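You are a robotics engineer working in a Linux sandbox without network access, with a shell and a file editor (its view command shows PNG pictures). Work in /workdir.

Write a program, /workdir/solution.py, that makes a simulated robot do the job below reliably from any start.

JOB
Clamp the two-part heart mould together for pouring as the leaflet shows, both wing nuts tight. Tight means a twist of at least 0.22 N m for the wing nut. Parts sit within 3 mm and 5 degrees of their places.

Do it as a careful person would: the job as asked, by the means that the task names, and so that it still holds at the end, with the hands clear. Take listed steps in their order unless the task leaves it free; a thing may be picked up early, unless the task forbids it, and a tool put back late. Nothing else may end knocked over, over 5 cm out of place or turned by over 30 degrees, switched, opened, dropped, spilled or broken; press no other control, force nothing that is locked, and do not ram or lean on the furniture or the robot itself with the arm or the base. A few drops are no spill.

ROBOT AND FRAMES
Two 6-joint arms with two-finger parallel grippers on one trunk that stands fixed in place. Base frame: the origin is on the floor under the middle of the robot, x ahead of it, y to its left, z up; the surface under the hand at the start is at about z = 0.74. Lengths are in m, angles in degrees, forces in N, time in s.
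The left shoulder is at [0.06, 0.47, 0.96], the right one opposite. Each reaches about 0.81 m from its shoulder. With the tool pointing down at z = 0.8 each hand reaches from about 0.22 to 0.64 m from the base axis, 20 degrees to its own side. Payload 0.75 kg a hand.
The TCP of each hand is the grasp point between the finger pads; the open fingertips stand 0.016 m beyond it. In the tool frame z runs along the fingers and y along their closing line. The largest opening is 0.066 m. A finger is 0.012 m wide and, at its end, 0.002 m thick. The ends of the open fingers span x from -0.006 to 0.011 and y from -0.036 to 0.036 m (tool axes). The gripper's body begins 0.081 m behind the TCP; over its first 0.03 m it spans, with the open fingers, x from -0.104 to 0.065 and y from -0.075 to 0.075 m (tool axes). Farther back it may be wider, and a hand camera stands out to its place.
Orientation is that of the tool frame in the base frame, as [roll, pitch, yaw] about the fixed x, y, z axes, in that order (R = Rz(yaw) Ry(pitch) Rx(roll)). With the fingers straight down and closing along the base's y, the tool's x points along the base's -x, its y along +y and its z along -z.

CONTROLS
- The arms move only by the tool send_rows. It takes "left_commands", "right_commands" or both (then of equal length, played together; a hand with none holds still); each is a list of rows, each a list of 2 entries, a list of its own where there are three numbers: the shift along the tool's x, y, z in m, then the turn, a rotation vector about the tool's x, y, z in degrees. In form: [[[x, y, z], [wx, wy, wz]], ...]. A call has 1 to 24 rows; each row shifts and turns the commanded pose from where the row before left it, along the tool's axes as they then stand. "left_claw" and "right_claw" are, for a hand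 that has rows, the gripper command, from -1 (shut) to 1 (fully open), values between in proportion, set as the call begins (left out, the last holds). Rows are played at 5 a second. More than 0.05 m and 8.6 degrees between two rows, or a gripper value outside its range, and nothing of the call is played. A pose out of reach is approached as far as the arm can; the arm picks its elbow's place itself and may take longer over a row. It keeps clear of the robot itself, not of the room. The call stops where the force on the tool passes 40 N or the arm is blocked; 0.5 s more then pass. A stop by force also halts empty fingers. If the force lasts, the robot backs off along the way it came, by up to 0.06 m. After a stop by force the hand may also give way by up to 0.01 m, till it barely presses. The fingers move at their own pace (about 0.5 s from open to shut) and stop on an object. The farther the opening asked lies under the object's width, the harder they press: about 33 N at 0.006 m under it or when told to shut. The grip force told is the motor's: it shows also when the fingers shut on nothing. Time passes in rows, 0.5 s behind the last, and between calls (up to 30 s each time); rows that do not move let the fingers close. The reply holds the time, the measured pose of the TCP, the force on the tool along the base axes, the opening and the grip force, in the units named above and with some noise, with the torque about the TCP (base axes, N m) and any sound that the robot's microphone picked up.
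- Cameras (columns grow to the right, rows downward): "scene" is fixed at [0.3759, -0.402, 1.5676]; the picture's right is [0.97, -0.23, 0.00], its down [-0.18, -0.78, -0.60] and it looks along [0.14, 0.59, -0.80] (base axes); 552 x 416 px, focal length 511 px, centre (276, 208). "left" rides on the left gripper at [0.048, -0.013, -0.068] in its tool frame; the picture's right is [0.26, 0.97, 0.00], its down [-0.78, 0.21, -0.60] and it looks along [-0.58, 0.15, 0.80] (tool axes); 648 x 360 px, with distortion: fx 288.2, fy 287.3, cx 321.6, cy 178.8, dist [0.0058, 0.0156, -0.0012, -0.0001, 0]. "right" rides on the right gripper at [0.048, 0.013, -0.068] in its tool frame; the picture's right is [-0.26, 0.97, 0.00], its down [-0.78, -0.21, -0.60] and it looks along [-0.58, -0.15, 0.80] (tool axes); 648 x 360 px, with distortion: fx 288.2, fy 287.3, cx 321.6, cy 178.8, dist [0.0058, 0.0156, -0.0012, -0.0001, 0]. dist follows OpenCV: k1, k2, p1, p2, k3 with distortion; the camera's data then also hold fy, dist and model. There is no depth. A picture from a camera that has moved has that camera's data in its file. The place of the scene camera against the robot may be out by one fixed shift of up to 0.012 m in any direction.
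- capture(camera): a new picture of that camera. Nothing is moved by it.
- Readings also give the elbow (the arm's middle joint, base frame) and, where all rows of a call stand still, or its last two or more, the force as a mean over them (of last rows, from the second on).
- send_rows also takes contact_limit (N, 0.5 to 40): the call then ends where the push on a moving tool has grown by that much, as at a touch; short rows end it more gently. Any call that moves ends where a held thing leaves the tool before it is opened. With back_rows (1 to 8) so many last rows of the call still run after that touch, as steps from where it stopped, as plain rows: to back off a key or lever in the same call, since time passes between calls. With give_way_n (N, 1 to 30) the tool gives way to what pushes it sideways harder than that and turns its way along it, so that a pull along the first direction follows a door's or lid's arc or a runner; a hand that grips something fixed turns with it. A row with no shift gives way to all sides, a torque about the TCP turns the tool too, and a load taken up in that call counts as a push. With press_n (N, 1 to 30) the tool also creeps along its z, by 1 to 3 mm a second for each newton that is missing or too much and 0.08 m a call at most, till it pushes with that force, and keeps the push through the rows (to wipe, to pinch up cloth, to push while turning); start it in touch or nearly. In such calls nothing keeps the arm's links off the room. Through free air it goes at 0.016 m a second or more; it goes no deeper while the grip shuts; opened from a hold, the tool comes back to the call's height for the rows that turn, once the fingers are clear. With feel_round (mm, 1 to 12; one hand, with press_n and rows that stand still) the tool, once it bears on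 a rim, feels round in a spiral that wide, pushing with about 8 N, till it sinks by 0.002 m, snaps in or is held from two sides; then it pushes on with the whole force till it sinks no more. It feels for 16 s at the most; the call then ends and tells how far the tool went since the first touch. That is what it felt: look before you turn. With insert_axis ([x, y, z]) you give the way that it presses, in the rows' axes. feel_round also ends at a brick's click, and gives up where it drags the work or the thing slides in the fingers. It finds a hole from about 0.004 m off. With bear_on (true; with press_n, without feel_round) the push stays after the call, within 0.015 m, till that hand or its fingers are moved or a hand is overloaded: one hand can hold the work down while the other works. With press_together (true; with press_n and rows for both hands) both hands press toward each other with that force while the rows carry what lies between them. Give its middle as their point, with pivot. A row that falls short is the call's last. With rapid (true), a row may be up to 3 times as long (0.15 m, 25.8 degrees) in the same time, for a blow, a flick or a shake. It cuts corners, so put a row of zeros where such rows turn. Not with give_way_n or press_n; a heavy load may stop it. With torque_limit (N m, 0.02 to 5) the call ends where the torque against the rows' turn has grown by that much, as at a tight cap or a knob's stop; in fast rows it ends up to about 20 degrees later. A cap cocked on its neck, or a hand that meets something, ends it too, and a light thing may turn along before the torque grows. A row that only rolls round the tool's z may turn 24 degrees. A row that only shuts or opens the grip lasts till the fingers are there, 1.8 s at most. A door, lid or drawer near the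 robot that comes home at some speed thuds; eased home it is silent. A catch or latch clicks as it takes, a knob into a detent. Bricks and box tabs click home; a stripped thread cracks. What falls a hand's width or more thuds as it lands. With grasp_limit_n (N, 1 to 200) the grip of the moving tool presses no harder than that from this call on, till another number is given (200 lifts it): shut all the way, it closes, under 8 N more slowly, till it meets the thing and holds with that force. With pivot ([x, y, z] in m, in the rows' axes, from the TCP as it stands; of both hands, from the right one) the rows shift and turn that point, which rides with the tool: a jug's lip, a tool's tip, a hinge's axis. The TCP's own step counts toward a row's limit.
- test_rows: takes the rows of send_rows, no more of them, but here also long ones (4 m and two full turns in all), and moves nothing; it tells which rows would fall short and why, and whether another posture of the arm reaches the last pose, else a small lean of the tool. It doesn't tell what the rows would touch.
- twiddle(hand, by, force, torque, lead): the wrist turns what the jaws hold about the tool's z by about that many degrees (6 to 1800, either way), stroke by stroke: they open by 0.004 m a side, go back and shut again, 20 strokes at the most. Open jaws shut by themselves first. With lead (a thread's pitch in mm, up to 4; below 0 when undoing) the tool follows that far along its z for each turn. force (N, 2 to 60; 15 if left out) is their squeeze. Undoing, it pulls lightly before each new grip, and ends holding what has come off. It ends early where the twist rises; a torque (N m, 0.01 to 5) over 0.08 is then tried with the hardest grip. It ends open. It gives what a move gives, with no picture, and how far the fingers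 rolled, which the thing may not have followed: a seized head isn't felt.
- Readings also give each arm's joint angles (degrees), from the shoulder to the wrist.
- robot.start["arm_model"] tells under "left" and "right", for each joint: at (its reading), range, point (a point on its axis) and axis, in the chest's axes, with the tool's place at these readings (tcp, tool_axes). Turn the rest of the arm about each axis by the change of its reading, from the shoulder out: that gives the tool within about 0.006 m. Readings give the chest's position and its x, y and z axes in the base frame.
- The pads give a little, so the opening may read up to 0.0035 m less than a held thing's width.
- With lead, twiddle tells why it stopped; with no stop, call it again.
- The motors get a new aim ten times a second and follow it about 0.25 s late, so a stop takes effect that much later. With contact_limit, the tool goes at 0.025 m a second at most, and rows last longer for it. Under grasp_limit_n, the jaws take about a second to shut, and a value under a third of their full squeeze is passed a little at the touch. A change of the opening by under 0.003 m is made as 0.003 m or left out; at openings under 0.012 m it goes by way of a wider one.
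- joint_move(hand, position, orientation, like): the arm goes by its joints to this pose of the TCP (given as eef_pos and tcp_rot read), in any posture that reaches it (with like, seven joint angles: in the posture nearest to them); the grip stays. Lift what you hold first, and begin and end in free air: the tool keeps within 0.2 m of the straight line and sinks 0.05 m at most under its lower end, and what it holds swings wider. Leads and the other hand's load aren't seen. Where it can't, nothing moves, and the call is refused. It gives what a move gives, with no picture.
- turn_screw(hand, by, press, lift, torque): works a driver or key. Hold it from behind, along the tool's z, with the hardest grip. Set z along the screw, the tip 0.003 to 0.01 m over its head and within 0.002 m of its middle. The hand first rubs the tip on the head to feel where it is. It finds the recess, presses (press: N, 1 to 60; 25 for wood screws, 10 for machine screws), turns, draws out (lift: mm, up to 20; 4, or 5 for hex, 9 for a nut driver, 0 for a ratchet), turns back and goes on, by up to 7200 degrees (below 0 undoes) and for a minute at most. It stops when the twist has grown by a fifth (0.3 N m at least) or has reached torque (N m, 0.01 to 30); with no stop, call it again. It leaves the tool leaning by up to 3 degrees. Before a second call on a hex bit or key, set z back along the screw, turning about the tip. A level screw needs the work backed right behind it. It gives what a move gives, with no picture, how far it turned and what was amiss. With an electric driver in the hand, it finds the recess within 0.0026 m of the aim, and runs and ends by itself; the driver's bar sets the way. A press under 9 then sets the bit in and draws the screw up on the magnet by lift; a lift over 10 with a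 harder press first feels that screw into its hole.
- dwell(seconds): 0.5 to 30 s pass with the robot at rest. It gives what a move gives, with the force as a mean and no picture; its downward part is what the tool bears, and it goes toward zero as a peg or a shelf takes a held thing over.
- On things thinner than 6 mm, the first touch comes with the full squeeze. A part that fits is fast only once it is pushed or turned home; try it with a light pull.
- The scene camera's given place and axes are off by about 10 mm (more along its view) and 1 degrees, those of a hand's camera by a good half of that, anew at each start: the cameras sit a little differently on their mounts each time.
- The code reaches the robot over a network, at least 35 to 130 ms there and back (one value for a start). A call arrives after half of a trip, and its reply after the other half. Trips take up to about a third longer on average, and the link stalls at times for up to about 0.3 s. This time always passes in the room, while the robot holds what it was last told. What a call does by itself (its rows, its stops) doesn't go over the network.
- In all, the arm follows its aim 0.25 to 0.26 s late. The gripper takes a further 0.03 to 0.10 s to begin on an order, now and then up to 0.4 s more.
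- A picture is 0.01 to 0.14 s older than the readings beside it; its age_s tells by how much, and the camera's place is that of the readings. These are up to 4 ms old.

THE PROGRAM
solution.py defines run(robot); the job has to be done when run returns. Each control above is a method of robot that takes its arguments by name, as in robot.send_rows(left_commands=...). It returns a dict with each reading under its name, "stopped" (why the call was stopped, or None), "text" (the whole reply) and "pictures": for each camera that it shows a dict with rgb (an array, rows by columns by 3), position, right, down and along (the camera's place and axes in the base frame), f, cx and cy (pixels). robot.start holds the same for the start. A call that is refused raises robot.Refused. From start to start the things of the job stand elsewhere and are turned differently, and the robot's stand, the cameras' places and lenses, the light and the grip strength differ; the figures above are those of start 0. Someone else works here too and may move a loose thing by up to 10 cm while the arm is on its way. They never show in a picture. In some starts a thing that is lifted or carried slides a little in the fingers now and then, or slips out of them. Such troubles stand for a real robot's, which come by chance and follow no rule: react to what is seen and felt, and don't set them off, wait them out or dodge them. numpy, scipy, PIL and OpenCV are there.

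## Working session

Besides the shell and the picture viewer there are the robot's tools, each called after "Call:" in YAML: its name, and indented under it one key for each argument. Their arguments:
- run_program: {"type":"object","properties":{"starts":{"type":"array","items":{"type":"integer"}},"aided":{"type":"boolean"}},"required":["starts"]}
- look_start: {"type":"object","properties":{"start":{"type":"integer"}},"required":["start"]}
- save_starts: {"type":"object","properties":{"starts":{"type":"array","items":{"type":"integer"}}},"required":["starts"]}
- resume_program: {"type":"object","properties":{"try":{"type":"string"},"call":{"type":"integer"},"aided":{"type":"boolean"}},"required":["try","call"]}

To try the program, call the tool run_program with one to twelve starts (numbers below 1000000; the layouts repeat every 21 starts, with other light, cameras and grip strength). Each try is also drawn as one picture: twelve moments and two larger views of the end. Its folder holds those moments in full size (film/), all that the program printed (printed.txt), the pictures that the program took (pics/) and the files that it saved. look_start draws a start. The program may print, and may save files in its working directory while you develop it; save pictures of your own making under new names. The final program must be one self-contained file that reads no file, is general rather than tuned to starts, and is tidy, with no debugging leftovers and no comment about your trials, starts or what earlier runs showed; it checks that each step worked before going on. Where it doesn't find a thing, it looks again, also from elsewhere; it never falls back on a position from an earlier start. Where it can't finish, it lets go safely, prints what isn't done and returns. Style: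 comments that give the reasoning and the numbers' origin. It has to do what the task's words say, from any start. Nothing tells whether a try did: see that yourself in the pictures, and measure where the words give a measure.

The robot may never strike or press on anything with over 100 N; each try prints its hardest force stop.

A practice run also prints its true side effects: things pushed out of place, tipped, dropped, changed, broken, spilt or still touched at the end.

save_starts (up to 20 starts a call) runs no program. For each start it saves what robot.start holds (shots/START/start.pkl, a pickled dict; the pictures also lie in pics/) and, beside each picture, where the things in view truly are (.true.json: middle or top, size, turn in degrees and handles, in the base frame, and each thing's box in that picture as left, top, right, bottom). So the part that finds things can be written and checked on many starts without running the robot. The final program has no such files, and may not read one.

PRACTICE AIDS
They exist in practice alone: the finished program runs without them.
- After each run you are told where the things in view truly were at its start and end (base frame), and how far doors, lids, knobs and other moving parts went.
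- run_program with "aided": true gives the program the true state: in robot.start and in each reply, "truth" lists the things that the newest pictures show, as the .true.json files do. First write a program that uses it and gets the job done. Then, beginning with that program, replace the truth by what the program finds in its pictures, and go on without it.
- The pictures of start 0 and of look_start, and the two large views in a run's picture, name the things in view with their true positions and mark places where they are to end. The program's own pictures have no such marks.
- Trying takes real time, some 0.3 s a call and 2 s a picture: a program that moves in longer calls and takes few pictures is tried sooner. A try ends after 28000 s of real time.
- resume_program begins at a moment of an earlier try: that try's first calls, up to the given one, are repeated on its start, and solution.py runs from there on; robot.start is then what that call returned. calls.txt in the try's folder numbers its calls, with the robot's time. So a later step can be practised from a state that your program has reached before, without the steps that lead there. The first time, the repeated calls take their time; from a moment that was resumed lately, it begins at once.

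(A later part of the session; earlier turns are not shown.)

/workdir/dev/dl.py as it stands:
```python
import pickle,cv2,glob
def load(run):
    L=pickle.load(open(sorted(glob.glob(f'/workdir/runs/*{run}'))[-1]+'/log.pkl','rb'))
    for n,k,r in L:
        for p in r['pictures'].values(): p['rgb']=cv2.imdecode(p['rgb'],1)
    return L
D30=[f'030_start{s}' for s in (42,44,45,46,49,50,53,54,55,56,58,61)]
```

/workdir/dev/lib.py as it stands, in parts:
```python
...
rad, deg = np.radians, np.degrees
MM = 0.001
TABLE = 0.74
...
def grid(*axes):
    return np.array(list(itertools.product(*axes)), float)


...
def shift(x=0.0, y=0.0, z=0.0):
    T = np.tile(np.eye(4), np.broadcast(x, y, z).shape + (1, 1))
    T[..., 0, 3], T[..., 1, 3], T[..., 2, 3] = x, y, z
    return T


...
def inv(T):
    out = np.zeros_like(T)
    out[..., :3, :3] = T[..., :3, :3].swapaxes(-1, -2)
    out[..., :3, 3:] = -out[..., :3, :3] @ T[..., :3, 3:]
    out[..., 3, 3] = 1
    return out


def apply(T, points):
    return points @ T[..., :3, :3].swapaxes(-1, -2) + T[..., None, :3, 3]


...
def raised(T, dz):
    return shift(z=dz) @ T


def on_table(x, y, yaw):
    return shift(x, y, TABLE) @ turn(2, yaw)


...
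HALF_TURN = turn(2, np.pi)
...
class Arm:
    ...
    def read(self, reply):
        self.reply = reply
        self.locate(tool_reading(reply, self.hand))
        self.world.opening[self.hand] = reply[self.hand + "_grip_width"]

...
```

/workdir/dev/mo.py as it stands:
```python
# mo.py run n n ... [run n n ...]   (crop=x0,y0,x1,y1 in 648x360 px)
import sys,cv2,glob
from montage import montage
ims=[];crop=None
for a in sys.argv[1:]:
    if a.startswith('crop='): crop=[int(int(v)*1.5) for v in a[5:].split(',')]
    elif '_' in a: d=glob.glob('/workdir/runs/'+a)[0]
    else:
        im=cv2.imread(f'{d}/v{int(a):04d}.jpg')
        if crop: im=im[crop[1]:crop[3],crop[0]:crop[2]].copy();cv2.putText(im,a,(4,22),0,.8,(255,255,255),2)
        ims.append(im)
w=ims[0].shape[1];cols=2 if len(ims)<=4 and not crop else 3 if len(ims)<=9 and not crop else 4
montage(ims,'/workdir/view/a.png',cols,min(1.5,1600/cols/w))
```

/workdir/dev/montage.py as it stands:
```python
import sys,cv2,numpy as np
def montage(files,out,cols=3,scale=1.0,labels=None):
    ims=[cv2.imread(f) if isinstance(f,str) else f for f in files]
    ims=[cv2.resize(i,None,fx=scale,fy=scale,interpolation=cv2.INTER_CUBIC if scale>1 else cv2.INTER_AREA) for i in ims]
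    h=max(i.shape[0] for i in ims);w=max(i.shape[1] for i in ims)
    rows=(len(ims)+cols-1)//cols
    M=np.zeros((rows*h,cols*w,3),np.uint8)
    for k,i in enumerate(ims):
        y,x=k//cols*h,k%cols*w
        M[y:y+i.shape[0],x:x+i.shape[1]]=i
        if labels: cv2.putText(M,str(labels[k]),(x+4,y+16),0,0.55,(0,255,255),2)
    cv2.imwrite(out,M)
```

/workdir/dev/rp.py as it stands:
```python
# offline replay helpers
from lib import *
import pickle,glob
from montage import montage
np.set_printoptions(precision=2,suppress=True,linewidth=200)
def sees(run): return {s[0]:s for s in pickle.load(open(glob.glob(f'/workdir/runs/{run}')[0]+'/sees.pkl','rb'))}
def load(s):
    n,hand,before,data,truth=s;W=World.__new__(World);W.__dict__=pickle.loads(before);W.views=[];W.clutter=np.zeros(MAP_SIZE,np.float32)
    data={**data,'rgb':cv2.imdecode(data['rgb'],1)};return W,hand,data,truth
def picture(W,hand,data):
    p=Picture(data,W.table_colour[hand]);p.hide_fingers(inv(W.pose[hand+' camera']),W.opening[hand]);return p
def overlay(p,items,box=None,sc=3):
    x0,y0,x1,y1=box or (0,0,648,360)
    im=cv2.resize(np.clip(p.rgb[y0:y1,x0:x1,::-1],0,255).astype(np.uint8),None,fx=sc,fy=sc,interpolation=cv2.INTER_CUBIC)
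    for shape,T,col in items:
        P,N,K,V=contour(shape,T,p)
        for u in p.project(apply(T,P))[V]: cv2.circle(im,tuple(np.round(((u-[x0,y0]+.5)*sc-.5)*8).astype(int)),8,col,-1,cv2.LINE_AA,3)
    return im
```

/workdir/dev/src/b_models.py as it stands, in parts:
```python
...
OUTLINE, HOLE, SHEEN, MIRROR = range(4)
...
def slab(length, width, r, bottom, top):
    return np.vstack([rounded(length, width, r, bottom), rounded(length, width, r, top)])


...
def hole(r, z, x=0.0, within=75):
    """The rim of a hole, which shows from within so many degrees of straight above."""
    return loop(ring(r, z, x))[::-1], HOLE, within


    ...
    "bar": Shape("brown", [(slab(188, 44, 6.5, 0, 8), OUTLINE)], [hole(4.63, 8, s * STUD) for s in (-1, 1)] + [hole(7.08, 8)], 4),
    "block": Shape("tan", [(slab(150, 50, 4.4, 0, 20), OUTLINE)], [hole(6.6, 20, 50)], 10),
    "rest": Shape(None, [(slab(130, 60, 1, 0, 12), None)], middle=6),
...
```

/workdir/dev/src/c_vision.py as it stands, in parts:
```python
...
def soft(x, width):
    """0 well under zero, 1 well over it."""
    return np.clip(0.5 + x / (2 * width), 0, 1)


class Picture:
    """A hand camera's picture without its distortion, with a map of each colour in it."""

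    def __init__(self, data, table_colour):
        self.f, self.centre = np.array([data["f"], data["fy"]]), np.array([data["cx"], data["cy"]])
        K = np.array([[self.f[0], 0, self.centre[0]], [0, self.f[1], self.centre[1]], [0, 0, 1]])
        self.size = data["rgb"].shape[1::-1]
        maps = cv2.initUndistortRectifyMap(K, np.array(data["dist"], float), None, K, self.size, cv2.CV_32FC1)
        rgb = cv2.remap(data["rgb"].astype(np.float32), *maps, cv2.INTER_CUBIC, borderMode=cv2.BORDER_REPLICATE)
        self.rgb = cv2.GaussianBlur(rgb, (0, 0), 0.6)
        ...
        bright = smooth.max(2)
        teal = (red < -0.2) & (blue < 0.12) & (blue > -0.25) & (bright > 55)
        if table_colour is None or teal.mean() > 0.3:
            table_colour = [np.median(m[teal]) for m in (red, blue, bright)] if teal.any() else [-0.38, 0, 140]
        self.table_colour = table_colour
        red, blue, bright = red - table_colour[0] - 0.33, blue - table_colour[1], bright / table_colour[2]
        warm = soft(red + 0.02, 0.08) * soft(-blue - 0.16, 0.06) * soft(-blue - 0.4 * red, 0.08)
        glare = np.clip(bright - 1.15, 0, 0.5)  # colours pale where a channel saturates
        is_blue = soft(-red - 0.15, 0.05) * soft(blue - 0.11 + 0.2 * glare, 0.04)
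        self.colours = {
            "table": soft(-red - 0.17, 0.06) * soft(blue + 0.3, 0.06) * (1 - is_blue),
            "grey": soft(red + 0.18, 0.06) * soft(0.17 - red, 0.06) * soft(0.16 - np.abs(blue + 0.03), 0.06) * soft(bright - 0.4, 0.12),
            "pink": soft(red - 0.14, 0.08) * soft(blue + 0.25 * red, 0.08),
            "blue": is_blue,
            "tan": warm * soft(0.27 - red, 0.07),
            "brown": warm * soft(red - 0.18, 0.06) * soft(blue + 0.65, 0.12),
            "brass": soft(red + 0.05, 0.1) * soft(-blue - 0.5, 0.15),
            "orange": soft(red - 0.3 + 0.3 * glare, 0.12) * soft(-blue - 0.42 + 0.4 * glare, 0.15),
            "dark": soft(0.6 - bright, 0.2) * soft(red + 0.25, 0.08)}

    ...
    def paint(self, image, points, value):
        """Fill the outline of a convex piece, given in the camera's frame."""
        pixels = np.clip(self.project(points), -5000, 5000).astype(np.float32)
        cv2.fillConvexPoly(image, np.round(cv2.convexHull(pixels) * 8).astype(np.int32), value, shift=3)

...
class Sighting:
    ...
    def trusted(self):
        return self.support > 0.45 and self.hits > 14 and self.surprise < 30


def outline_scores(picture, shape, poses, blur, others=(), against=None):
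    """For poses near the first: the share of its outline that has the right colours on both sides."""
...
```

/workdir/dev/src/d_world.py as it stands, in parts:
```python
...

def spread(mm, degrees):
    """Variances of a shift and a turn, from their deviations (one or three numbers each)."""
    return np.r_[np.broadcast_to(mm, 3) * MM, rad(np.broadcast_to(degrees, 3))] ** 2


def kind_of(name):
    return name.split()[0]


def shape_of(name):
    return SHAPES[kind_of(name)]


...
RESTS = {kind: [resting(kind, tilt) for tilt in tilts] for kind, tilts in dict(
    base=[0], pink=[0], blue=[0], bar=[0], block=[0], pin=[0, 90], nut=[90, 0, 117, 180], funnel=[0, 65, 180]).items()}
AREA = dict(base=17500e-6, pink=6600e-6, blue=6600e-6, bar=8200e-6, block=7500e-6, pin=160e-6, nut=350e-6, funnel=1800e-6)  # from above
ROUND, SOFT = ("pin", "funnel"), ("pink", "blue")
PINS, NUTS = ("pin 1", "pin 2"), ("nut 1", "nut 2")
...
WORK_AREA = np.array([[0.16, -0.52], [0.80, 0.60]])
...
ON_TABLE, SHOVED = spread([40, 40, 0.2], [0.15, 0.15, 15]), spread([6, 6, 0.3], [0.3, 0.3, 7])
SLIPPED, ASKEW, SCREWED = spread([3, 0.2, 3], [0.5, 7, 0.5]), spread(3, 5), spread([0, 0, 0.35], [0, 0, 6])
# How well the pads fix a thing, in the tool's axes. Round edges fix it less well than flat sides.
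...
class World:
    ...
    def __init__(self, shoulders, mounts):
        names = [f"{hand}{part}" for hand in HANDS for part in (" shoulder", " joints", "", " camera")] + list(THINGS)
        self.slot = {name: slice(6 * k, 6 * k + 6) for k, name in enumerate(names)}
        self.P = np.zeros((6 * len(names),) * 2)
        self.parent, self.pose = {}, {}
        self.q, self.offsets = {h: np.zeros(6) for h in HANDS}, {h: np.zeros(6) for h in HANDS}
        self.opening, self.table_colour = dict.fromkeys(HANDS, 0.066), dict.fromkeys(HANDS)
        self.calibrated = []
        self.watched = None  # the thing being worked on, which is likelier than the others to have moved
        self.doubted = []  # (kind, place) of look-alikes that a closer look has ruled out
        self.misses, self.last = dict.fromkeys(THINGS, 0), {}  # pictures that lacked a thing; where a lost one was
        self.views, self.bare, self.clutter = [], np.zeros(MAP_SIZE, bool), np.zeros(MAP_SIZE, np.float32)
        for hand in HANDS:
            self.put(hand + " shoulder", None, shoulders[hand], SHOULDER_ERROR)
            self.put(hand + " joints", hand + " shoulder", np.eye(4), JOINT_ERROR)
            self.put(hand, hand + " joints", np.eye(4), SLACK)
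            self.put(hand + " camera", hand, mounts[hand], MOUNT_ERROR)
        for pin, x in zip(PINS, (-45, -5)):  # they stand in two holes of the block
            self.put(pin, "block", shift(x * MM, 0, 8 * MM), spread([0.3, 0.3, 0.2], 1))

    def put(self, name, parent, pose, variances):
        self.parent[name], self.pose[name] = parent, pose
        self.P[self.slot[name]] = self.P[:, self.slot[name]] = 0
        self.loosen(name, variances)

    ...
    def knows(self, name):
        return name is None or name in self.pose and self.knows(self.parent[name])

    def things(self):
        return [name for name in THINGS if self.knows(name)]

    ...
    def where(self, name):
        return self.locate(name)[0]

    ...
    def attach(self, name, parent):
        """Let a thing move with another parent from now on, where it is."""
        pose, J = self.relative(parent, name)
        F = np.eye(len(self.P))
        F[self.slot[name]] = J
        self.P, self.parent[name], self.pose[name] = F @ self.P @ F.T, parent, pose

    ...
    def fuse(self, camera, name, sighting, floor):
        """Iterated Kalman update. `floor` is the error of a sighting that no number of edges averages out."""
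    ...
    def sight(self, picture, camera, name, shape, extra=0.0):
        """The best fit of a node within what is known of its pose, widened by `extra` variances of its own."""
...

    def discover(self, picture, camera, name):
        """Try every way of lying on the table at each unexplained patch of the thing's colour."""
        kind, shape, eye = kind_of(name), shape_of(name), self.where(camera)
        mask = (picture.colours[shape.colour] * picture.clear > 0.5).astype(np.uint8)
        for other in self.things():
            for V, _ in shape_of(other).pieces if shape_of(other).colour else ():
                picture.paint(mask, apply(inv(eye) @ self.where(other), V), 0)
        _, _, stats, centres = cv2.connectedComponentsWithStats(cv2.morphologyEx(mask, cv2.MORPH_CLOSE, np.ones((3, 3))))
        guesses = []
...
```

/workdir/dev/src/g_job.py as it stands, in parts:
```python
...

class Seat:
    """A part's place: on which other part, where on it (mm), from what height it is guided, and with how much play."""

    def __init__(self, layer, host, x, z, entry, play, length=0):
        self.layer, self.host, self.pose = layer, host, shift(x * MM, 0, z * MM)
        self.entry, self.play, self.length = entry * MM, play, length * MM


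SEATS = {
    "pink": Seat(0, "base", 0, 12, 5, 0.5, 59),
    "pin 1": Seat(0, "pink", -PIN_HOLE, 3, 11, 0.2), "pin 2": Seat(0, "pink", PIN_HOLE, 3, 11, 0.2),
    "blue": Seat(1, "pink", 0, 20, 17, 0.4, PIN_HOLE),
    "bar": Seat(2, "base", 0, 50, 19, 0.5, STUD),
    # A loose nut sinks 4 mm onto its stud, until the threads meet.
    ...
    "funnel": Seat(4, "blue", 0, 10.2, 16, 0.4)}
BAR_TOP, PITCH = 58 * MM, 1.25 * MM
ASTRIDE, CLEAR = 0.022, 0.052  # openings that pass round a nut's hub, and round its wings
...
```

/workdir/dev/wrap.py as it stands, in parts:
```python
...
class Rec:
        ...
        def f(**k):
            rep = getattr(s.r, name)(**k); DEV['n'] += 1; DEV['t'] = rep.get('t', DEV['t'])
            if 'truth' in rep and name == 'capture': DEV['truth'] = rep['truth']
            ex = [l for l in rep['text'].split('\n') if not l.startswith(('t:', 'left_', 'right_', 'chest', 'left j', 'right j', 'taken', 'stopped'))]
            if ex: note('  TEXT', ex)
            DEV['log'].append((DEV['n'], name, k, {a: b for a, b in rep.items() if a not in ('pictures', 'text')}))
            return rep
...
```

View /workdir/view/a.png

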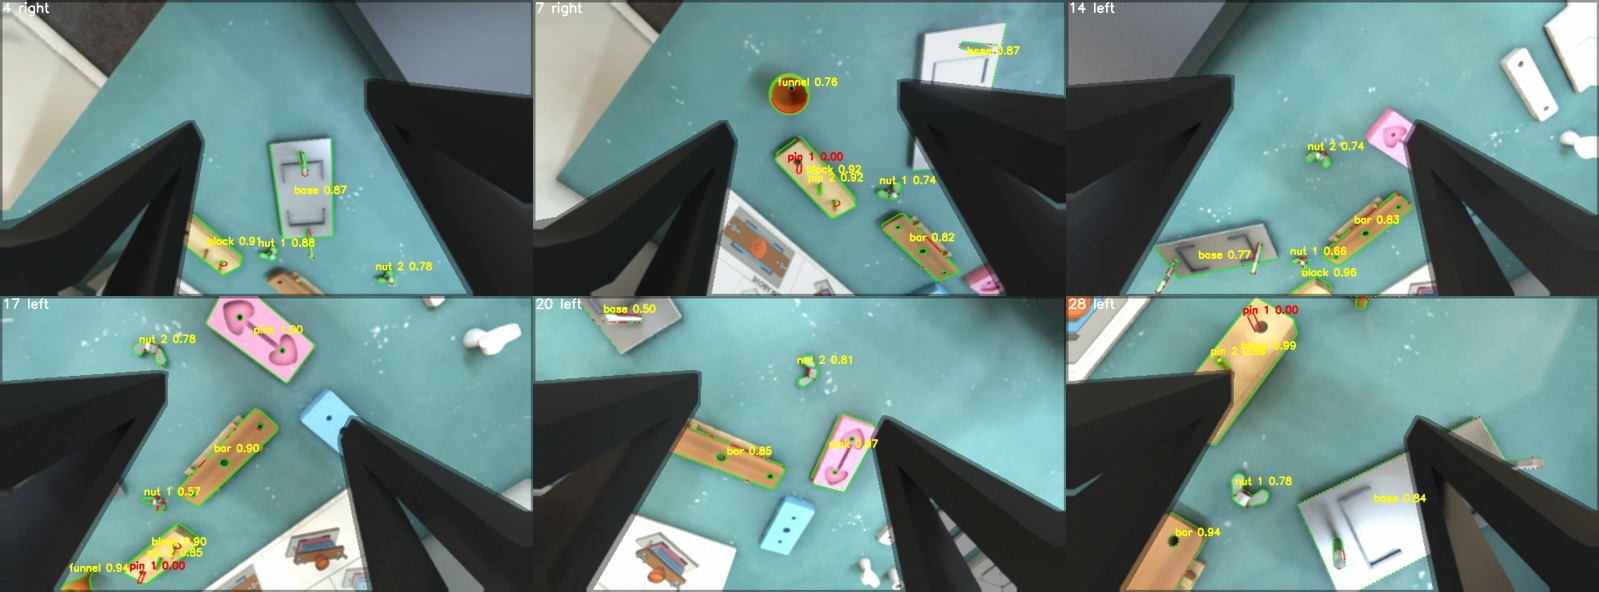

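```bash
cd /workdir/dev; cat > t1.py <<'E'
from rp import *
import json
LAY=json.load(open('layouts2.json'))
for l in range(21):
    b=[t for t in LAY[str(l)] if t['name']=='parts block'][0]
    T=on_table(*b['centre'][:2],rad(b['yaw']))
    print(l,[ (apply(inv(T),np.array([t['centre']]))[0]*1e3).round(1) for t in LAY[str(l)] if t['name']=='core pin'],end=' ')
S=sees('032_start9')
W,hand,data,truth=load(S[20])
p=picture(W,hand,data)
print(p.table_colour)
m=np.dstack([p.colours['blue'],p.colours['table'],p.colours['grey']])*255
cv2.imwrite('/workdir/view/a.png',np.vstack([p.rgb[...,::-1].clip(0,255),m]).astype(np.uint8))
print(p.rgb[265:285:4,300:330:6])
E
OMP_NUM_THREADS=1 python3 t1.py
```

```text
0 [array([-44.9,  -0.1,  25. ]), array([-5.1, -0.5, 25. ])] 1 [array([-45.2,  -0.7,  25. ]), array([-5. ,  0.1, 25. ])] 2 [array([-45. ,   0.2,  25. ]), array([-5. , -0.1, 25. ])] 3 [array([-45.5,  -0.9,  25. ]), array([-5.1,  0.1, 25. ])] 4 [array([-5.1,  0.2, 25. ])] 5 [array([-45.9,  -0.6,  25. ]), array([-5.1, -0.1, 25. ])] 6 [array([-45. ,  -0.8,  25. ]), array([-5. , -0.1, 25. ])] 7 [array([-45.,   0.,  25.]), array([-5.,  0., 25.])] 8 [array([-45.,   0.,  25.]), array([-5.,  0., 25.])] 9 [array([-45. ,  -0.4,  25. ]), array([-5. , -0.3, 25. ])] 10 [array([-45.1,   0.1,  25. ]), array([-5. ,  0.3, 25. ])] 11 [array([-44.6,   1.3,  25. ]), array([-4.4,  0.7, 25. ])] 12 [array([-45. ,  -0.2,  25. ]), array([-5. ,  0.1, 25. ])] 13 [array([-45. ,   0.4,  25. ]), array([-5. ,  0.3, 25. ])] 14 [array([-44.2,   0.1,  25. ]), array([-5. , -0.4, 25. ])] 15 [array([-45. ,   0.6,  25. ]), array([-5. ,  0.2, 25. ])] 16 [array([-5. ,  0.1, 25. ]), array([-45. ,  -0.2,  25. ])] 17 [array([-45.1,   0.1,  25. ]), array([-5.1, -0.6, 25. ])] 18 [array([-44.4,   0.2,  25. ]), array([-5.1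, -0.3, 25. ])] 19 [array([-45.,  -1.,  25.]), array([-5.,  0., 25.])] 20 [array([-45.3,  -0.5,  25. ]), array([-5.1,  0.4, 25. ])] [np.float32(-0.3485379), np.float32(0.0030639868), np.float32(192.14229)]
[[[173.71 250.56 252.73]
  [175.17 254.26 254.12]
  [176.5  254.19 254.32]
  [180.28 254.6  254.85]
  [179.95 254.84 254.96]]

 [[175.05 254.13 254.84]
  [176.82 254.89 255.  ]
  [177.35 253.75 254.89]
  [ 94.34 156.87 176.88]
  [177.19 252.49 251.19]]

 [[175.6  254.9  253.73]
  [175.31 254.68 254.6 ]
  [176.69 254.43 255.  ]
  [179.3  254.4  254.77]
  [179.68 254.07 253.9 ]]

 [[173.34 253.96 254.34]
  [177.6  254.62 254.81]
  [176.85 252.47 253.3 ]
  [178.62 253.61 253.21]
  [179.76 254.19 253.95]]

 [[174.79 254.63 253.88]
  [146.08 215.27 235.5 ]
  [177.77 251.9  254.07]
  [179.75 254.47 254.57]
  [179.07 255.   254.15]]]
```

View /workdir/view/a.png

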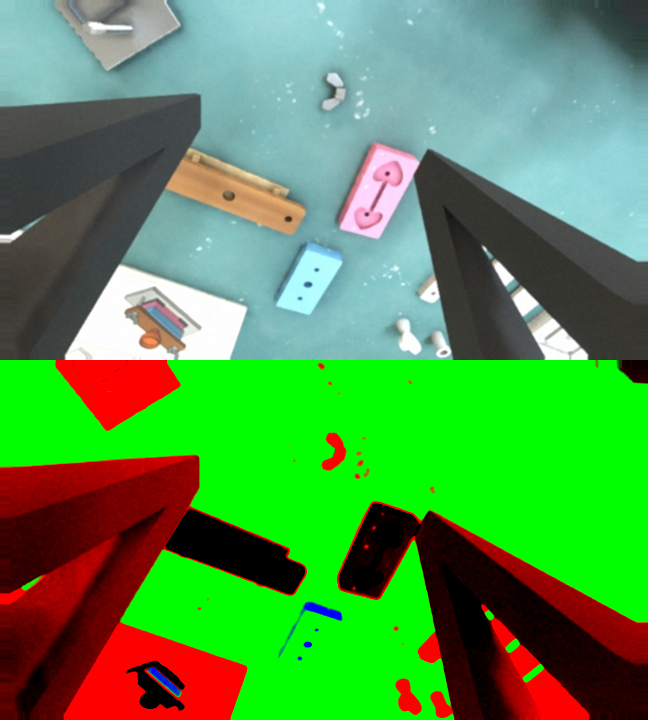

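```bash
cd /workdir/dev; cat tv.py; cat rec.py | head -50; ls ../shots | wc -l; ls ../shots/3 ../shots/3/pics; python3 -c "
import json;print(json.load(open('/workdir/shots/3/pics/000_left.true.json')))" | cut -c1-900
```

```text
# offline replay of the survey data
import sys,time,pickle
from lib import *
import dl
from montage import montage
np.set_printoptions(precision=2,suppress=True,linewidth=170)
NAME={'clamp base':'base','pink mould half':'pink','blue mould half':'blue','clamp bar':'bar','parts block':'block','pouring funnel':'funnel','wing nut':'nut','core pin':'pin'}
def rpose(S,h): return frame(S[h+'_eef_pos'],Rotation.from_euler('xyz',S[h+'_tcp_rot'],degrees=True).as_matrix())
def cam(p): return frame(p['position'],Rotation.from_matrix(np.c_[p['right'],p['down'],p['along']]).as_matrix())
SH={'left':shift(.06,.47,.96),'right':shift(.06,-.47,.96)}
CEN=dict(base=34.5,pink=10,blue=9,bar=4,block=10,funnel=25,nut=10.5,pin=17)
def draw(pic,sc=1.0,label=''):
    im=cv2.resize(np.clip(pic.rgb[...,::-1]*(.6+.4*pic.clear[...,None]),0,255).astype(np.uint8),None,fx=sc,fy=sc,interpolation=cv2.INTER_CUBIC)
    for n,s in pic.sightings.items():
        if s.count:
            for u,m in zip(*s.marks): cv2.circle(im,tuple(np.round(((u+.5)*sc-.5)*8).astype(int)),6,(0,255,0) if m>.5 else (0,0,255),-1,cv2.LINE_AA,3)
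            u=s.marks[0].mean(0)*sc;cv2.putText(im,f'{n} {s.support:.2f}',(int(u[0])-20,int(u[1])-15),0,.45,(0,255,255) if s.trusted() else (0,0,255),1)
    cv2.putText(im,label,(4,14),0,.5,(255,255,255),1);return im
def errs(W,truth):
    out={}
    for n in W.things():
        k=kind_of(n)
        if k=='rest': continue
        T=W.where(n);c=apply(T,np.array([[0,0,CEN[k]*MM]]))[0]
        C=[t for t in truth if NAME.get(t['name'])==k]
        if not C: continue
        t=min(C,key=lambda t:np.linalg.norm(c-t['centre']));yaw=deg(np.arctan2(T[1,0],T[0,0]))
        per=360 if k in('block','nut') else 180
        out[n]=np.r_[(c-t['centre'])*1e3,0 if k in ROUND else (yaw-t['yaw']+per/2)%per-per/2,deg(np.arccos(min(T[2,2],1)))-t['tilt']]
    return out
PICS=[]
def replay(run,show=None,verbose=False):
    L=dl.load(run);S=L[0][2];mounts={h:inv(rpose(S,h))@cam(S['pictures'][h]) for h in HANDS}
    W=World(SH,mounts);ims=[];truth={};t0=time.time();k=0
    for n,kw,r in L[1:]:
        for t in r.get('truth',[]): truth[t['name'],round(t['centre'][0],2),round(t['centre'][1],2)]=t
        if 't' in r: last=r
        for h in HANDS:
            if h in r['pictures']:
                p=r['pictures'][h];q=inverse(inv(SH[h])@cam(p)@inv(mounts[h]))[0]
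                if last[h+'_joint angles'][5]<0: q[3]-=np.pi*np.sign(q[3]);q[4]*=-1;q[5]-=np.pi*np.sign(q[5])
                W.moved(h,q)
                pic=W.see(h,p,[n for n in THINGS if n not in PINS+('rest',)])
                if 'block' in W.pose and 'pin 1' not in W.pose:
                    for nm,x in zip(PINS,(-45,-5)): W.put(nm,'block',shift(x*MM,0,8*MM),spread([.3,.3,.2],[1,1,1]))
                if verbose: print(k,h,{n:(round(float(s.support),2),s.count,round(s.surprise)) for n,s in pic.sightings.items() if s.count})
                if k==5: first=errs(W,list(truth.values()))
                ims.append(draw(pic,1,str(k)));k+=1;PICS.append((run,pic))
    e=errs(W,list(truth.values()));m=np.median(np.array(list(e.values())),0)*[1,1,0,0,0];e={n:v-m for n,v in e.items()};print(m[:2],end=' ')
    print(run,f'{(time.time()-t0)/k:.1f}s/pic','missing after survey',[n for n in THINGS[:-1] if n not in first],'end',[n for n in THINGS[:-1] if n not in e],'max',np.abs(np.array(list(e.values()))).max(0),{n:v for n,v in e.items() if np.abs(v).max()>2})
    if show: montage([ims[i] for i in show],'/workdir/view/a.png',3,.85)
    return W
if __name__=='__main__':
    if len(sys.argv)>1: replay('030_start'+sys.argv[1],eval(sys.argv[2]),True)
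    else:
        C={}
        for r in dl.D30:
            PICS.clear();replay(r)
            for _,pic in PICS:
                for n,s in pic.sightings.items():
                    if s.support>.45 and s.count>30:
                        P,N,K,V=contour(shape_of(n),s.pose,pic);u=pic.project(apply(s.pose,P));ok=V&(K==OUTLINE)
                        for key,sg in((kind_of(n),-1),('out',1.5)): C.setdefault(key,[]).append(np.stack([pic.sample(m,u[ok]+sg*2*N[ok]) for m in(pic.red,pic.blue,pic.bright)],-1)[::2])
        pickle.dump(C,open('col.pkl','wb'))

# ---- development recorder
import pickle
class Rec:
    def __init__(s,robot): s.r=robot;s.start=robot.start;s.Refused=robot.Refused;s.log=[('start',{},s.pack(robot.start))]
    def pack(s,rep):
        rep=dict(rep);rep['pictures']={k:{**p,'rgb':cv2.imencode('.png',p['rgb'])[1]} for k,p in (rep.get('pictures') or {}).items()};return rep
    def __getattr__(s,name):
        def f(**k):
            try: rep=getattr(s.r,name)(**k)
            except s.Refused as e: s.log.append((name,k,{'refused':str(e),'pictures':{}}));raise
            s.log.append((name,k,s.pack(rep)));return rep
        return f
    def save(s): pickle.dump(s.log,open('log.pkl','wb'))
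41
../shots/3:
pics
start.pkl

../shots/3/pics:
000_left.json
000_left.png
000_left.true.json
000_right.json
000_right.png
000_right.true.json
000_scene.json
000_scene.png
000_scene.true.json
{'time_s': 0.0, 'things': [{'name': 'clamp base', 'centre': [0.517, -0.01, 0.774], 'size': [0.194, 0.09, 0.069], 'yaw': -98.0, 'tilt': 0, 'foot_top_z': [0.74, 0.809], 'box': [128, 109, 272, 195]}, {'name': 'pink mould half', 'centre': [0.462, 0.203, 0.75], 'size': [0.118, 0.056, 0.02], 'yaw': -45.0, 'tilt': 0, 'foot_top_z': [0.74, 0.76], 'box': [304, 114, 386, 179]}, {'name': 'core pin', 'centre': [0.527, -0.202, 0.765], 'size': [0.006, 0.006, 0.034], 'yaw': -100.0, 'tilt': 0, 'foot_top_z': [0.748, 0.782]}, {'name': 'core pin', 'centre': [0.521, -0.242, 0.765], 'size': [0.006, 0.006, 0.034], 'yaw': -100.0, 'tilt': 0, 'foot_top_z': [0.748, 0.782], 'box': [-7, 133, 13, 147]}, {'name': 'blue mould half', 'centre': [0.631, 0.205, 0.749], 'size': [0.118, 0.056, 0.018], 'yaw': -57.0, 'tilt': 0, 'foot_top_z': [0.74, 0.758], 'box': [286, 198, 354, 239]}, {'name': 'clamp bar', 'centre': [0.639, -
```

```bash
cd /workdir; for s in 5 6 10; do echo "## $s"; grep -m 14 "  see" runs/032_start$s/out.txt | cut -c1-200; done
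```

```text
## 5
   4   see r base:0.89/145 bar:0.73/114 funnel:0.69/86 nut 1:0.65/40
   7   see r base!:0.43/55 bar:0.85/187 nut 1:0.66/48 block:0.93/182 nut 2:0.78/59
  10   see r base:0.98/36 block:0.99/170 funnel!:0.01/90 pin 1:0.94/19 pin 2:0.93/19 nut 1:0.66/52 nut 2:0.66/45
  14   see l base:0.75/165 bar:0.89/139 block:0.98/49 funnel!:0.00/55 nut 1!:0.43/13 pink:0.97/173
  17   see l base:0.74/47 pink:0.58/111 bar:0.75/196 block:0.97/126 pin 1:0.90/17 pin 2!:0.86/16 nut 1:0.70/36
  20   see l base:0.94/26 pink:0.58/189 bar:0.89/70 block:0.84/19
  24   see r bar:0.71/163 block:0.89/195 pin 1:0.82/35 pin 2:0.80/35 nut 1:0.69/97 nut 2!:0.00/16
  28   see l base!:0.98/9 block:0.99/110 funnel:0.80/201 pin 1:0.86/32 pin 2:0.91/30 nut 1:0.70/38
  32   see r base:0.93/65 bar!:0.39/12 block:0.96/35 funnel:0.87/114
  35   see r block:0.98/151 pin 2:0.84/35 nut 2:0.71/89
  38   see r block:1.00/70 nut 2:0.65/84
  41   see r funnel:0.94/184
  45   see l base:0.92/39 bar:0.80/220 block:0.98/42
  49   see r base:0.87/118 pink:0.96/187 bar:0.91/48 nut 1!:0.00/26
## 6
   4   see r base:0.91/195 bar:0.70/117 nut 1:0.66/36
   7   see r bar:0.77/184 nut 1:0.74/66 block:0.95/177 nut 2:0.75/73
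  10   see r base:0.86/141 bar:0.86/55 block:0.98/167 pin 1:0.97/19 pin 2:0.96/19 nut 1:0.88/53 nut 2:0.63/59
  14   see l base:0.68/141 bar:0.60/129 pink:0.97/130
  17   see l base!:0.86/14 pink:0.98/79 bar:0.70/201 block:0.80/137 pin 1!:0.79/16 pin 2!:0.66/16 blue:0.88/188
  20   see l base:0.56/42 pink:0.98/142 blue:0.95/170 bar:0.53/65 block!:0.52/20
  24   see r base:0.85/35 blue!:0.00/18 bar:0.80/200 block:0.98/137 pin 1:0.81/34 pin 2:0.82/34
  28   see l bar!:0.62/20 block:0.95/126 pin 1:0.85/28 pin 2:0.91/30 nut 1:0.67/79 nut 2:0.49/54
  32   see r base:0.94/76 block:0.90/52
  35   see r block:0.72/169 pin 1:0.92/30 pin 2:0.91/31 nut 1:0.69/82 nut 2:0.66/62 funnel:0.93/184
  39   see l base:0.85/138[-4.   1.1  0.2 -0.5  0.2] blue!:0.33/78
  42   see l pink:0.99/155[-4.4 -1.   0.1  0.   0. ]
  45   see l pink:0.98/162[-4.4 -1.   0.1 -0.   0. ]
  54   see l pink^:0.97/140[-4.1 -1.5  0.6  0.1  0.1]
## 10
   4   see r base:0.87/136 bar:0.78/133 nut 1:0.81/50 nut 2:0.81/41
   7   see r base:0.99/15 bar:0.78/192 nut 1:0.70/51 nut 2:0.83/62 block:0.99/177 funnel:0.72/123
  10   see r base:0.84/63 bar!:0.38/23 block:0.98/164 funnel:0.71/119 pin 1:0.95/19 pin 2:0.96/18 nut 1:0.76/70 nut 2:0.64/59
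  14   see l base:0.83/144 bar:0.85/174 block:0.97/23 nut 1:0.67/36 pink:0.98/133
  17   see l base!:0.98/14 pink:0.98/154 bar:0.81/206 block:0.97/141 funnel:0.91/31 pin 1:0.93/17 pin 2:0.96/16 nut 2!:0.83/12 blue:0.96/183
  20   see l base:0.85/87 pink:0.99/129 blue:0.75/164 bar:0.94/82
  23   see l base:0.89/121[-2.   0.5  0.3  0.3  0.1]
  26   see l pink:0.98/146[-2.3  0.4  0.1  0.4  0. ]
  29   see l pink:0.97/158[-2.3  0.2  0.1  0.4  0. ]
  38   see l pink^:0.96/138[-2.1 -0.1  0.3  0.1  0.5]
  43   see l pink^:0.96/138[-1.7  0.2  0.4  0.2  0.2]
  49   see l base:0.74/70[-2.3  0.2  0.2  0.3  0.1] pink^:0.89/138[-2.   0.6  1.6  0.4  0.2] nut 1!:0.42/79
  56   see l base:0.92/85[-2.3  0.1  0.2  0.3  0.1] pink^:0.94/138[-2.2  0.2  1.2  0.3  0.2] nut 1!:0.42/80
  62   see l base:0.87/122[-2.3  0.2  0.2  0.3  0.1] pink:0.95/147[-2.7 -0.6 -0.1  0.2  0.2]
```

```bash
cd /workdir/dev; python3 mo.py 032_start5 4 7 10 17 20 032_start6 4 7 10 20 && echo ok
```

```text
ok
```

View /workdir/view/a.png

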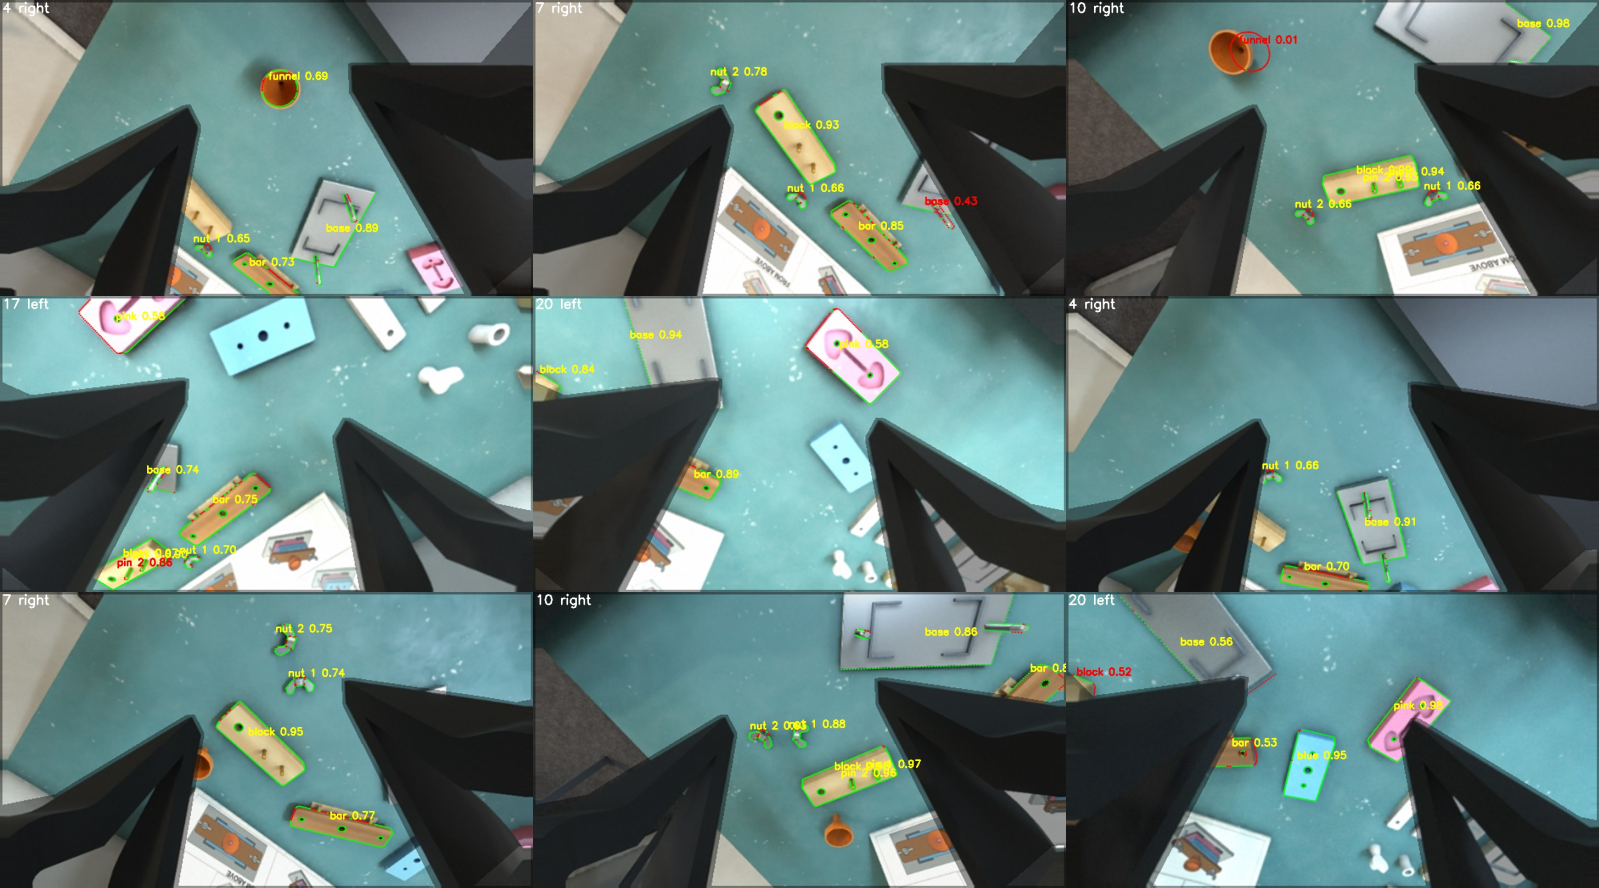

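```bash
cd /workdir/dev; cat > t1.py <<'E'
from rp import *
ims=[]
for run,n,(x,y) in [('032_start5',4,(340,105)),('032_start5',10,(200,60)),('032_start6',10,(372,290)),('032_start9',7,(312,113)),('032_start10',7,None),('032_start6',35,None)]:
    S=sees(run)
    W,hand,data,truth=load(S[n])
    p=picture(W,hand,data)
    if 1:
        m=cv2.GaussianBlur(p.colours['orange']*p.clear,(0,0),12);y,x=np.unravel_index(m.argmax(),m.shape);x=np.clip(x,50,598);y=np.clip(y,50,310)
    sl=np.s_[y-50:y+50,x-50:x+50]
    m=np.dstack([p.colours['brown'],p.colours['table'],p.colours['orange']])*255
    ims.append(cv2.resize(np.vstack([p.rgb[...,::-1].clip(0,255)[sl],m[sl]]).astype(np.uint8),None,fx=2.6,fy=2.6))
    print(run,n,p.table_colour,p.rgb[y,x-30:x+30:3].round().astype(int).tolist() if n==4 else '')
cv2.imwrite('/workdir/view/a.png',np.hstack(ims))
E
OMP_NUM_THREADS=1 python3 t1.py
```

```text
032_start5 4 [np.float32(-0.32590306), np.float32(-0.022175204), np.float32(159.52301)] [[86, 116, 108], [83, 108, 99], [139, 118, 81], [210, 122, 50], [183, 91, 27], [166, 82, 25], [161, 79, 24], [155, 76, 23], [147, 72, 22], [135, 64, 20], [99, 38, 6], [87, 26, 0], [98, 29, 1], [101, 30, 1], [103, 32, 1], [106, 36, 2], [108, 38, 3], [117, 46, 7], [203, 164, 125], [112, 149, 148]]
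032_start5 10 [np.float32(-0.33585155), np.float32(-0.024048612), np.float32(153.26553)] 
032_start6 10 [np.float32(-0.4061611), np.float32(0.023088431), np.float32(146.61302)] 
032_start9 7 [np.float32(-0.3731462), np.float32(0.014585714), np.float32(159.41394)] Traceback (most recent call last):
  File "/workdir/dev/t1.py", line 3, in <module>
    for run,n,(x,y) in [('032_start5',4,(340,105)),('032_start5',10,(200,60)),('032_start6',10,(372,290)),('032_start9',7,(312,113)),('032_start10',7,None),('032_start6',35,None)]:
              ^^^^^
TypeError: cannot unpack non-iterable NoneType object
```

```bash
cd /workdir/dev; sed -i 's/for run,n,(x,y) in/for run,n,_ in/' t1.py; OMP_NUM_THREADS=1 python3 t1.py >/dev/null
```

```text
(no output)
```

View /workdir/view/a.png

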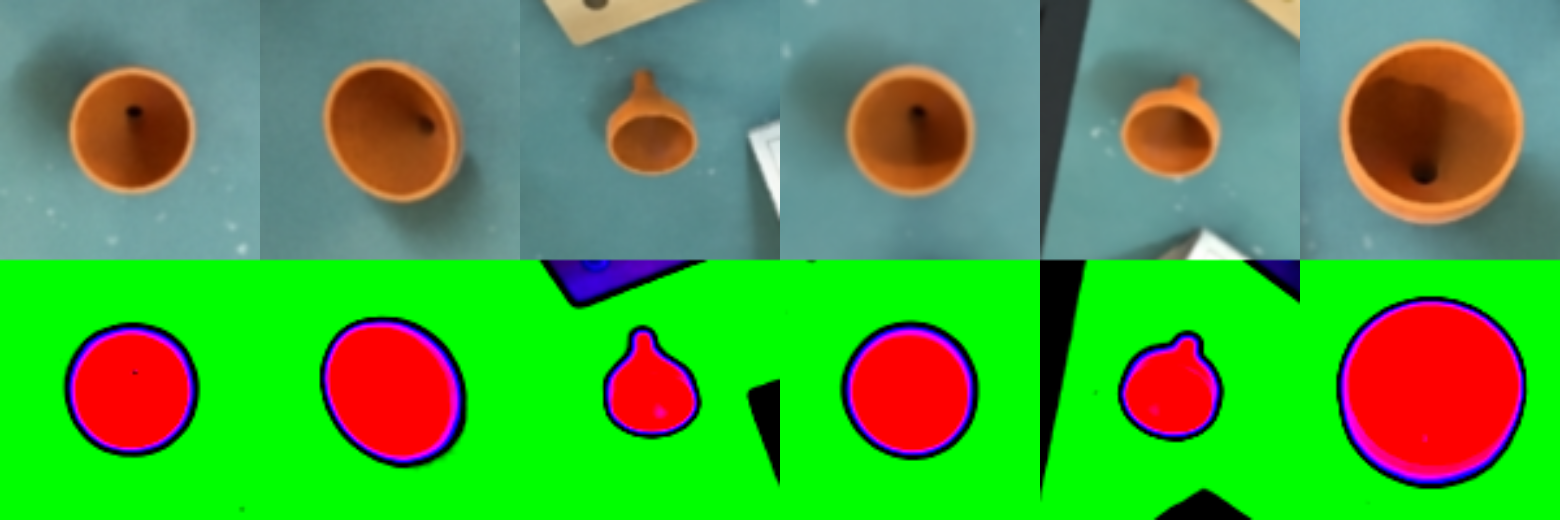

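```bash
cd /workdir/dev
python3 - <<'E'
import re
p='src/c_vision.py';s=open(p).read()
s=s.replace('''class Picture:
''','''def washed_out(colour, clipped):
    """Overexposure bleaches a colour. So a clipped patch counts as the colour that lies in it or borders on it."""
    _, patches = cv2.connectedComponents(cv2.dilate((clipped > 0.1).astype(np.uint8), np.ones((3, 3))))
    share = np.bincount(patches.ravel(), (colour > 0.5).ravel()) / np.bincount(patches.ravel()).clip(1)
    return np.maximum(colour, clipped * (share[patches] > 0.02))


class Picture:
''')
s=s.replace('''        is_blue = soft(-red - 0.15, 0.05) * soft(blue - 0.11 + 0.2 * glare, 0.04)
''','''        clipped = soft(smooth - 252, 5)
        is_blue = washed_out(soft(-red - 0.15, 0.05) * soft(blue - 0.11, 0.04), clipped[..., 2] * soft(-red - 0.05, 0.05))
''')
s=s.replace('''"pink": soft(red - 0.14, 0.08) * soft(blue + 0.25 * red, 0.08),''','''"pink": washed_out(soft(red - 0.14, 0.08) * soft(blue + 0.25 * red, 0.08), clipped[..., 0] * soft(blue + 0.08, 0.05)),''')
s=s.replace('''"orange": soft(red - 0.3 + 0.3 * glare, 0.12) * soft(-blue - 0.42 + 0.4 * glare, 0.15),''','''"orange": (warm + soft(red - 0.3 + 0.3 * glare, 0.12) * soft(-blue - 0.42 + 0.4 * glare, 0.15)) / 2,  # its rim is pale''')
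open(p,'w').write(s)

p='src/b_models.py';s=open(p).read()
s=s.replace('''[(slab(150, 50, 4.4, 0, 20), OUTLINE)], [hole(6.6, 20, 50)], 10),''','''[(slab(150, 50, 4.4, 0, 20), OUTLINE)], middle=10),''')
open(p,'w').write(s)

p='src/d_world.py';s=open(p).read()
s=s.replace('''        for pin, x in zip(PINS, (-45, -5)):  # they stand in two holes of the block
            self.put(pin, "block", shift(x * MM, 0, 8 * MM), spread([0.3, 0.3, 0.2], 1))
''','')
i=s.index('    def discover(')
s=s[:i]+'''    def perches(self, name):
        """The free places on other things where this one fits: its seat, and for a pin the holes at either end of the block."""
        places = [(SEATS[name].host, SEATS[name].pose)] if name in self.last and name in SEATS else []
        places += [("block", shift(x * MM, 0, 8 * MM)) for x in (-45, -5, 5, 45) if name in PINS]
        taken = [self.where(other)[:3, 3] for other in self.things() if kind_of(other) == kind_of(name)]
        return [(host, pose, spread([0.5, 0.5, 0.3], 1)) for host, pose in places
                if self.knows(host) and all(np.linalg.norm((self.where(host) @ pose)[:3, 3] - p) > 0.02 for p in taken)]

    def patches(self, picture, camera, colour):
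        """Size in pixels and line of sight of each patch of a colour that no known thing explains."""
        eye, mask = self.where(camera), (picture.colours[colour] * picture.clear > 0.55).astype(np.uint8)
        for other in self.things():
            if shape_of(other).colour in (colour, *LOOK_ALIKE.get(colour, ())):
                for V, _ in shape_of(other).pieces:
                    picture.paint(mask, apply(inv(eye) @ self.where(other), V), 0)
        _, _, stats, centres = cv2.connectedComponentsWithStats(cv2.morphologyEx(mask, cv2.MORPH_CLOSE, np.ones((3, 3))))
        rays = np.c_[(centres - picture.centre) / picture.f, np.ones(len(centres))] @ eye[:3, :3].T
        return [(area, ray) for area, ray in zip(stats[1:, cv2.CC_STAT_AREA], rays[1:]) if ray[2] < -0.3 and area > 20]

    def floors(self, name, eye, ray):
        """Heights over the table of what a thing on this line of sight may lie on. Only one that has been moved leaves its own."""
        heights = [12 * MM * (name == "bar")]
        if name in self.last:
            heights += [0.0] * (name == "bar")
            for other in self.things():
                T, V = self.where(other), shape_of(other).pieces[0][0]
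                top = apply(T, V)[:, 2].max()
                point = apply(inv(T), (eye + (top - eye[2]) / ray[2] * ray)[None])[0]
                if len(shape_of(other).pieces[0][0]) == 32 and (np.abs(point[:2]) < V[:, :2].max(0) + 0.01).all():
                    heights += [top - TABLE] + [top - TABLE - 6 * MM] * (other == "pink")  # in a heart
        return heights

    def lying(self, picture, camera, name):
        """The likeliest ways in which a thing may lie at the unexplained patches of its colour."""
        kind, shape, eye, guesses = kind_of(name), shape_of(name), self.where(camera), []
        for area, ray in self.patches(picture, camera, shape.colour):
            for floor, rest in itertools.product(self.floors(name, eye[:3, 3], ray), RESTS[kind]):
                depth = (TABLE + floor + apply(rest, shape.middle[None])[0, 2] - eye[2, 3]) / ray[2]
                place, pixel = (eye[:3, 3] + depth * ray)[:2], depth / picture.f[0]
                if (not 0.3 < area * pixel**2 / AREA[kind] < 2.5 or (place < WORK_AREA[0]).any() or (place > WORK_AREA[1]).any()
                        or any(k == kind and np.linalg.norm(place - p) < 0.02 for k, p in self.doubted)):
                    continue
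                blur, upright = np.clip(round(shape.radius / pixel / 14), 1, 6), rest[2, 2] ** 2 > 0.99
                places = place + grid(*[[0, -1, 1, -2, 2, -3, 3]] * 2) * 1.3 * blur * pixel
                for yaw in [0] if upright and kind in ROUND else np.arange(0, 180 if upright else 360, 7.5 if upright else 15):
                    poses = on_table(*places.T, rad(yaw)) @ raised(rest, floor)
                    scores = outline_scores(picture, shape, inv(eye) @ poses, blur, against=None if floor else "table")
                    guesses.append((scores.max() * (1 if rest is RESTS[kind][0] else 0.85), floor, poses[scores.argmax()]))
        # What has fallen onto something may lean on it.
        return [(None, pose, ON_TABLE / [64, 64, 1, 1, 1, 9] + LEANING * (name in self.last and (floor > 0 or name == "bar")))
                for score, floor, pose in sorted(guesses, key=lambda guess: -guess[0])[:4] if score > 0.2]

    def discover(self, picture, camera, name):
        best, shape = None, shape_of(name)
        for parent, pose, variances in self.perches(name) + self.lying(picture, camera, name):
            if name == "base" and name in self.last and pose[:3, 0] @ self.last[name][:3, 0] < 0:
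                pose = pose @ HALF_TURN
            self.put(name, parent, pose, variances)
            sighting = self.sight(picture, camera, name, shape)
            del self.parent[name], self.pose[name]
            usual = parent or abs(pose[2, 2] - RESTS[kind_of(name)][0][2, 2]) < 0.1
            score = sighting.support * sighting.in_view**0.5 + 0.05 * bool(parent) - 0.12 * (not usual)
            if sighting.trusted() and sighting.in_view > (0.35 if parent else 0.7) and score > (best[0] if best else 0.55):
                best = score, sighting, parent, pose, variances
        if best is None or best[2] and best[1].support < 0.72:
            return False
        _, sighting, parent, pose, variances = best
        self.put(name, parent, pose, variances if parent else np.maximum(variances, ON_TABLE))
        self.fuse(camera, name, sighting, sighting.floor)
        picture.sightings[name] = sighting  #D
        if name == "bar" and name not in self.last:
            self.put("rest", name, shift(z=-12 * MM), spread(0.1, 0.1))
            self.attach("rest", None)
        return True
'''
s=s.replace('''SLIPPED, ASKEW, SCREWED =''','''LEANING = spread([0, 0, 5], [6, 6, 0])
SLIPPED, ASKEW, SCREWED =''')
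s=s.replace('''ROUND, SOFT =''','''LOOK_ALIKE = dict(tan=["brown"], brown=["tan", "orange"], orange=["brown"], brass=["orange"])
ROUND, SOFT =''')
# move Seat here
g=open('src/g_job.py').read()
i,j=g.index('class Seat:'),g.index('BAR_TOP, PITCH')
seat=g[i:j];g=g[:i].rstrip('\n')+'\n\n'+g[j:]
s=s.replace('''def spread(mm, degrees):''',seat+'''

def spread(mm, degrees):''')
open(p,'w').write(s);open('src/g_job.py','w').write(g)
E
sed -n 1,30p src/d_world.py; sed -n 1,12p src/g_job.py; cat dl.py
```

```text
# ---------------------------------------------------------------- what is known of the world

class Seat:
    """A part's place: on which other part, where on it (mm), from what height it is guided, and with how much play."""

    def __init__(self, layer, host, x, z, entry, play, length=0):
        self.layer, self.host, self.pose = layer, host, shift(x * MM, 0, z * MM)
        self.entry, self.play, self.length = entry * MM, play, length * MM


SEATS = {
    "pink": Seat(0, "base", 0, 12, 5, 0.5, 59),
    "pin 1": Seat(0, "pink", -PIN_HOLE, 3, 11, 0.2), "pin 2": Seat(0, "pink", PIN_HOLE, 3, 11, 0.2),
    "blue": Seat(1, "pink", 0, 20, 17, 0.4, PIN_HOLE),
    "bar": Seat(2, "base", 0, 50, 19, 0.5, STUD),
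    # A loose nut sinks 4 mm onto its stud, until the threads meet.
    "nut 1": Seat(3, "base", -STUD, 65, 4, 0.2), "nut 2": Seat(3, "base", STUD, 65, 4, 0.2),
    "funnel": Seat(4, "blue", 0, 10.2, 16, 0.4)}


def spread(mm, degrees):
    """Variances of a shift and a turn, from their deviations (one or three numbers each)."""
    return np.r_[np.broadcast_to(mm, 3) * MM, rad(np.broadcast_to(degrees, 3))] ** 2


def kind_of(name):
    return name.split()[0]



# ---------------------------------------------------------------- the job

BAR_TOP, PITCH = 58 * MM, 1.25 * MM
ASTRIDE, CLEAR = 0.022, 0.052  # openings that pass round a nut's hub, and round its wings
IDLE = 43  # degrees that the fingers turn, from astride the wings, until their edges meet them
# The last joint trails its command by 7 degrees for each N m, which measures a twist better than the torque reading.
SNUG, TIGHT = 1.5, 3.2  # about 0.2 and 0.45 N m
SIDE = dict(left=1, right=-1)
# x, y, z, yaw and pitch of the left hand for pictures of its half of the table. The right hand mirrors them.
SURVEY = [(0.26, 0.27, 1.0, -60, -10), (0.46, 0.26, 1.0, -60, -10), (0.36, 0.14, 1.0, 15, -10)]
import pickle,cv2,glob
def load(run):
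    L=pickle.load(open(sorted(glob.glob(f'/workdir/runs/*{run}'))[-1]+'/log.pkl','rb'))
    for n,k,r in L:
        for p in r['pictures'].values(): p['rgb']=cv2.imdecode(p['rgb'],1)
    return L
D30=[f'030_start{s}' for s in (42,44,45,46,49,50,53,54,55,56,58,61)]
```

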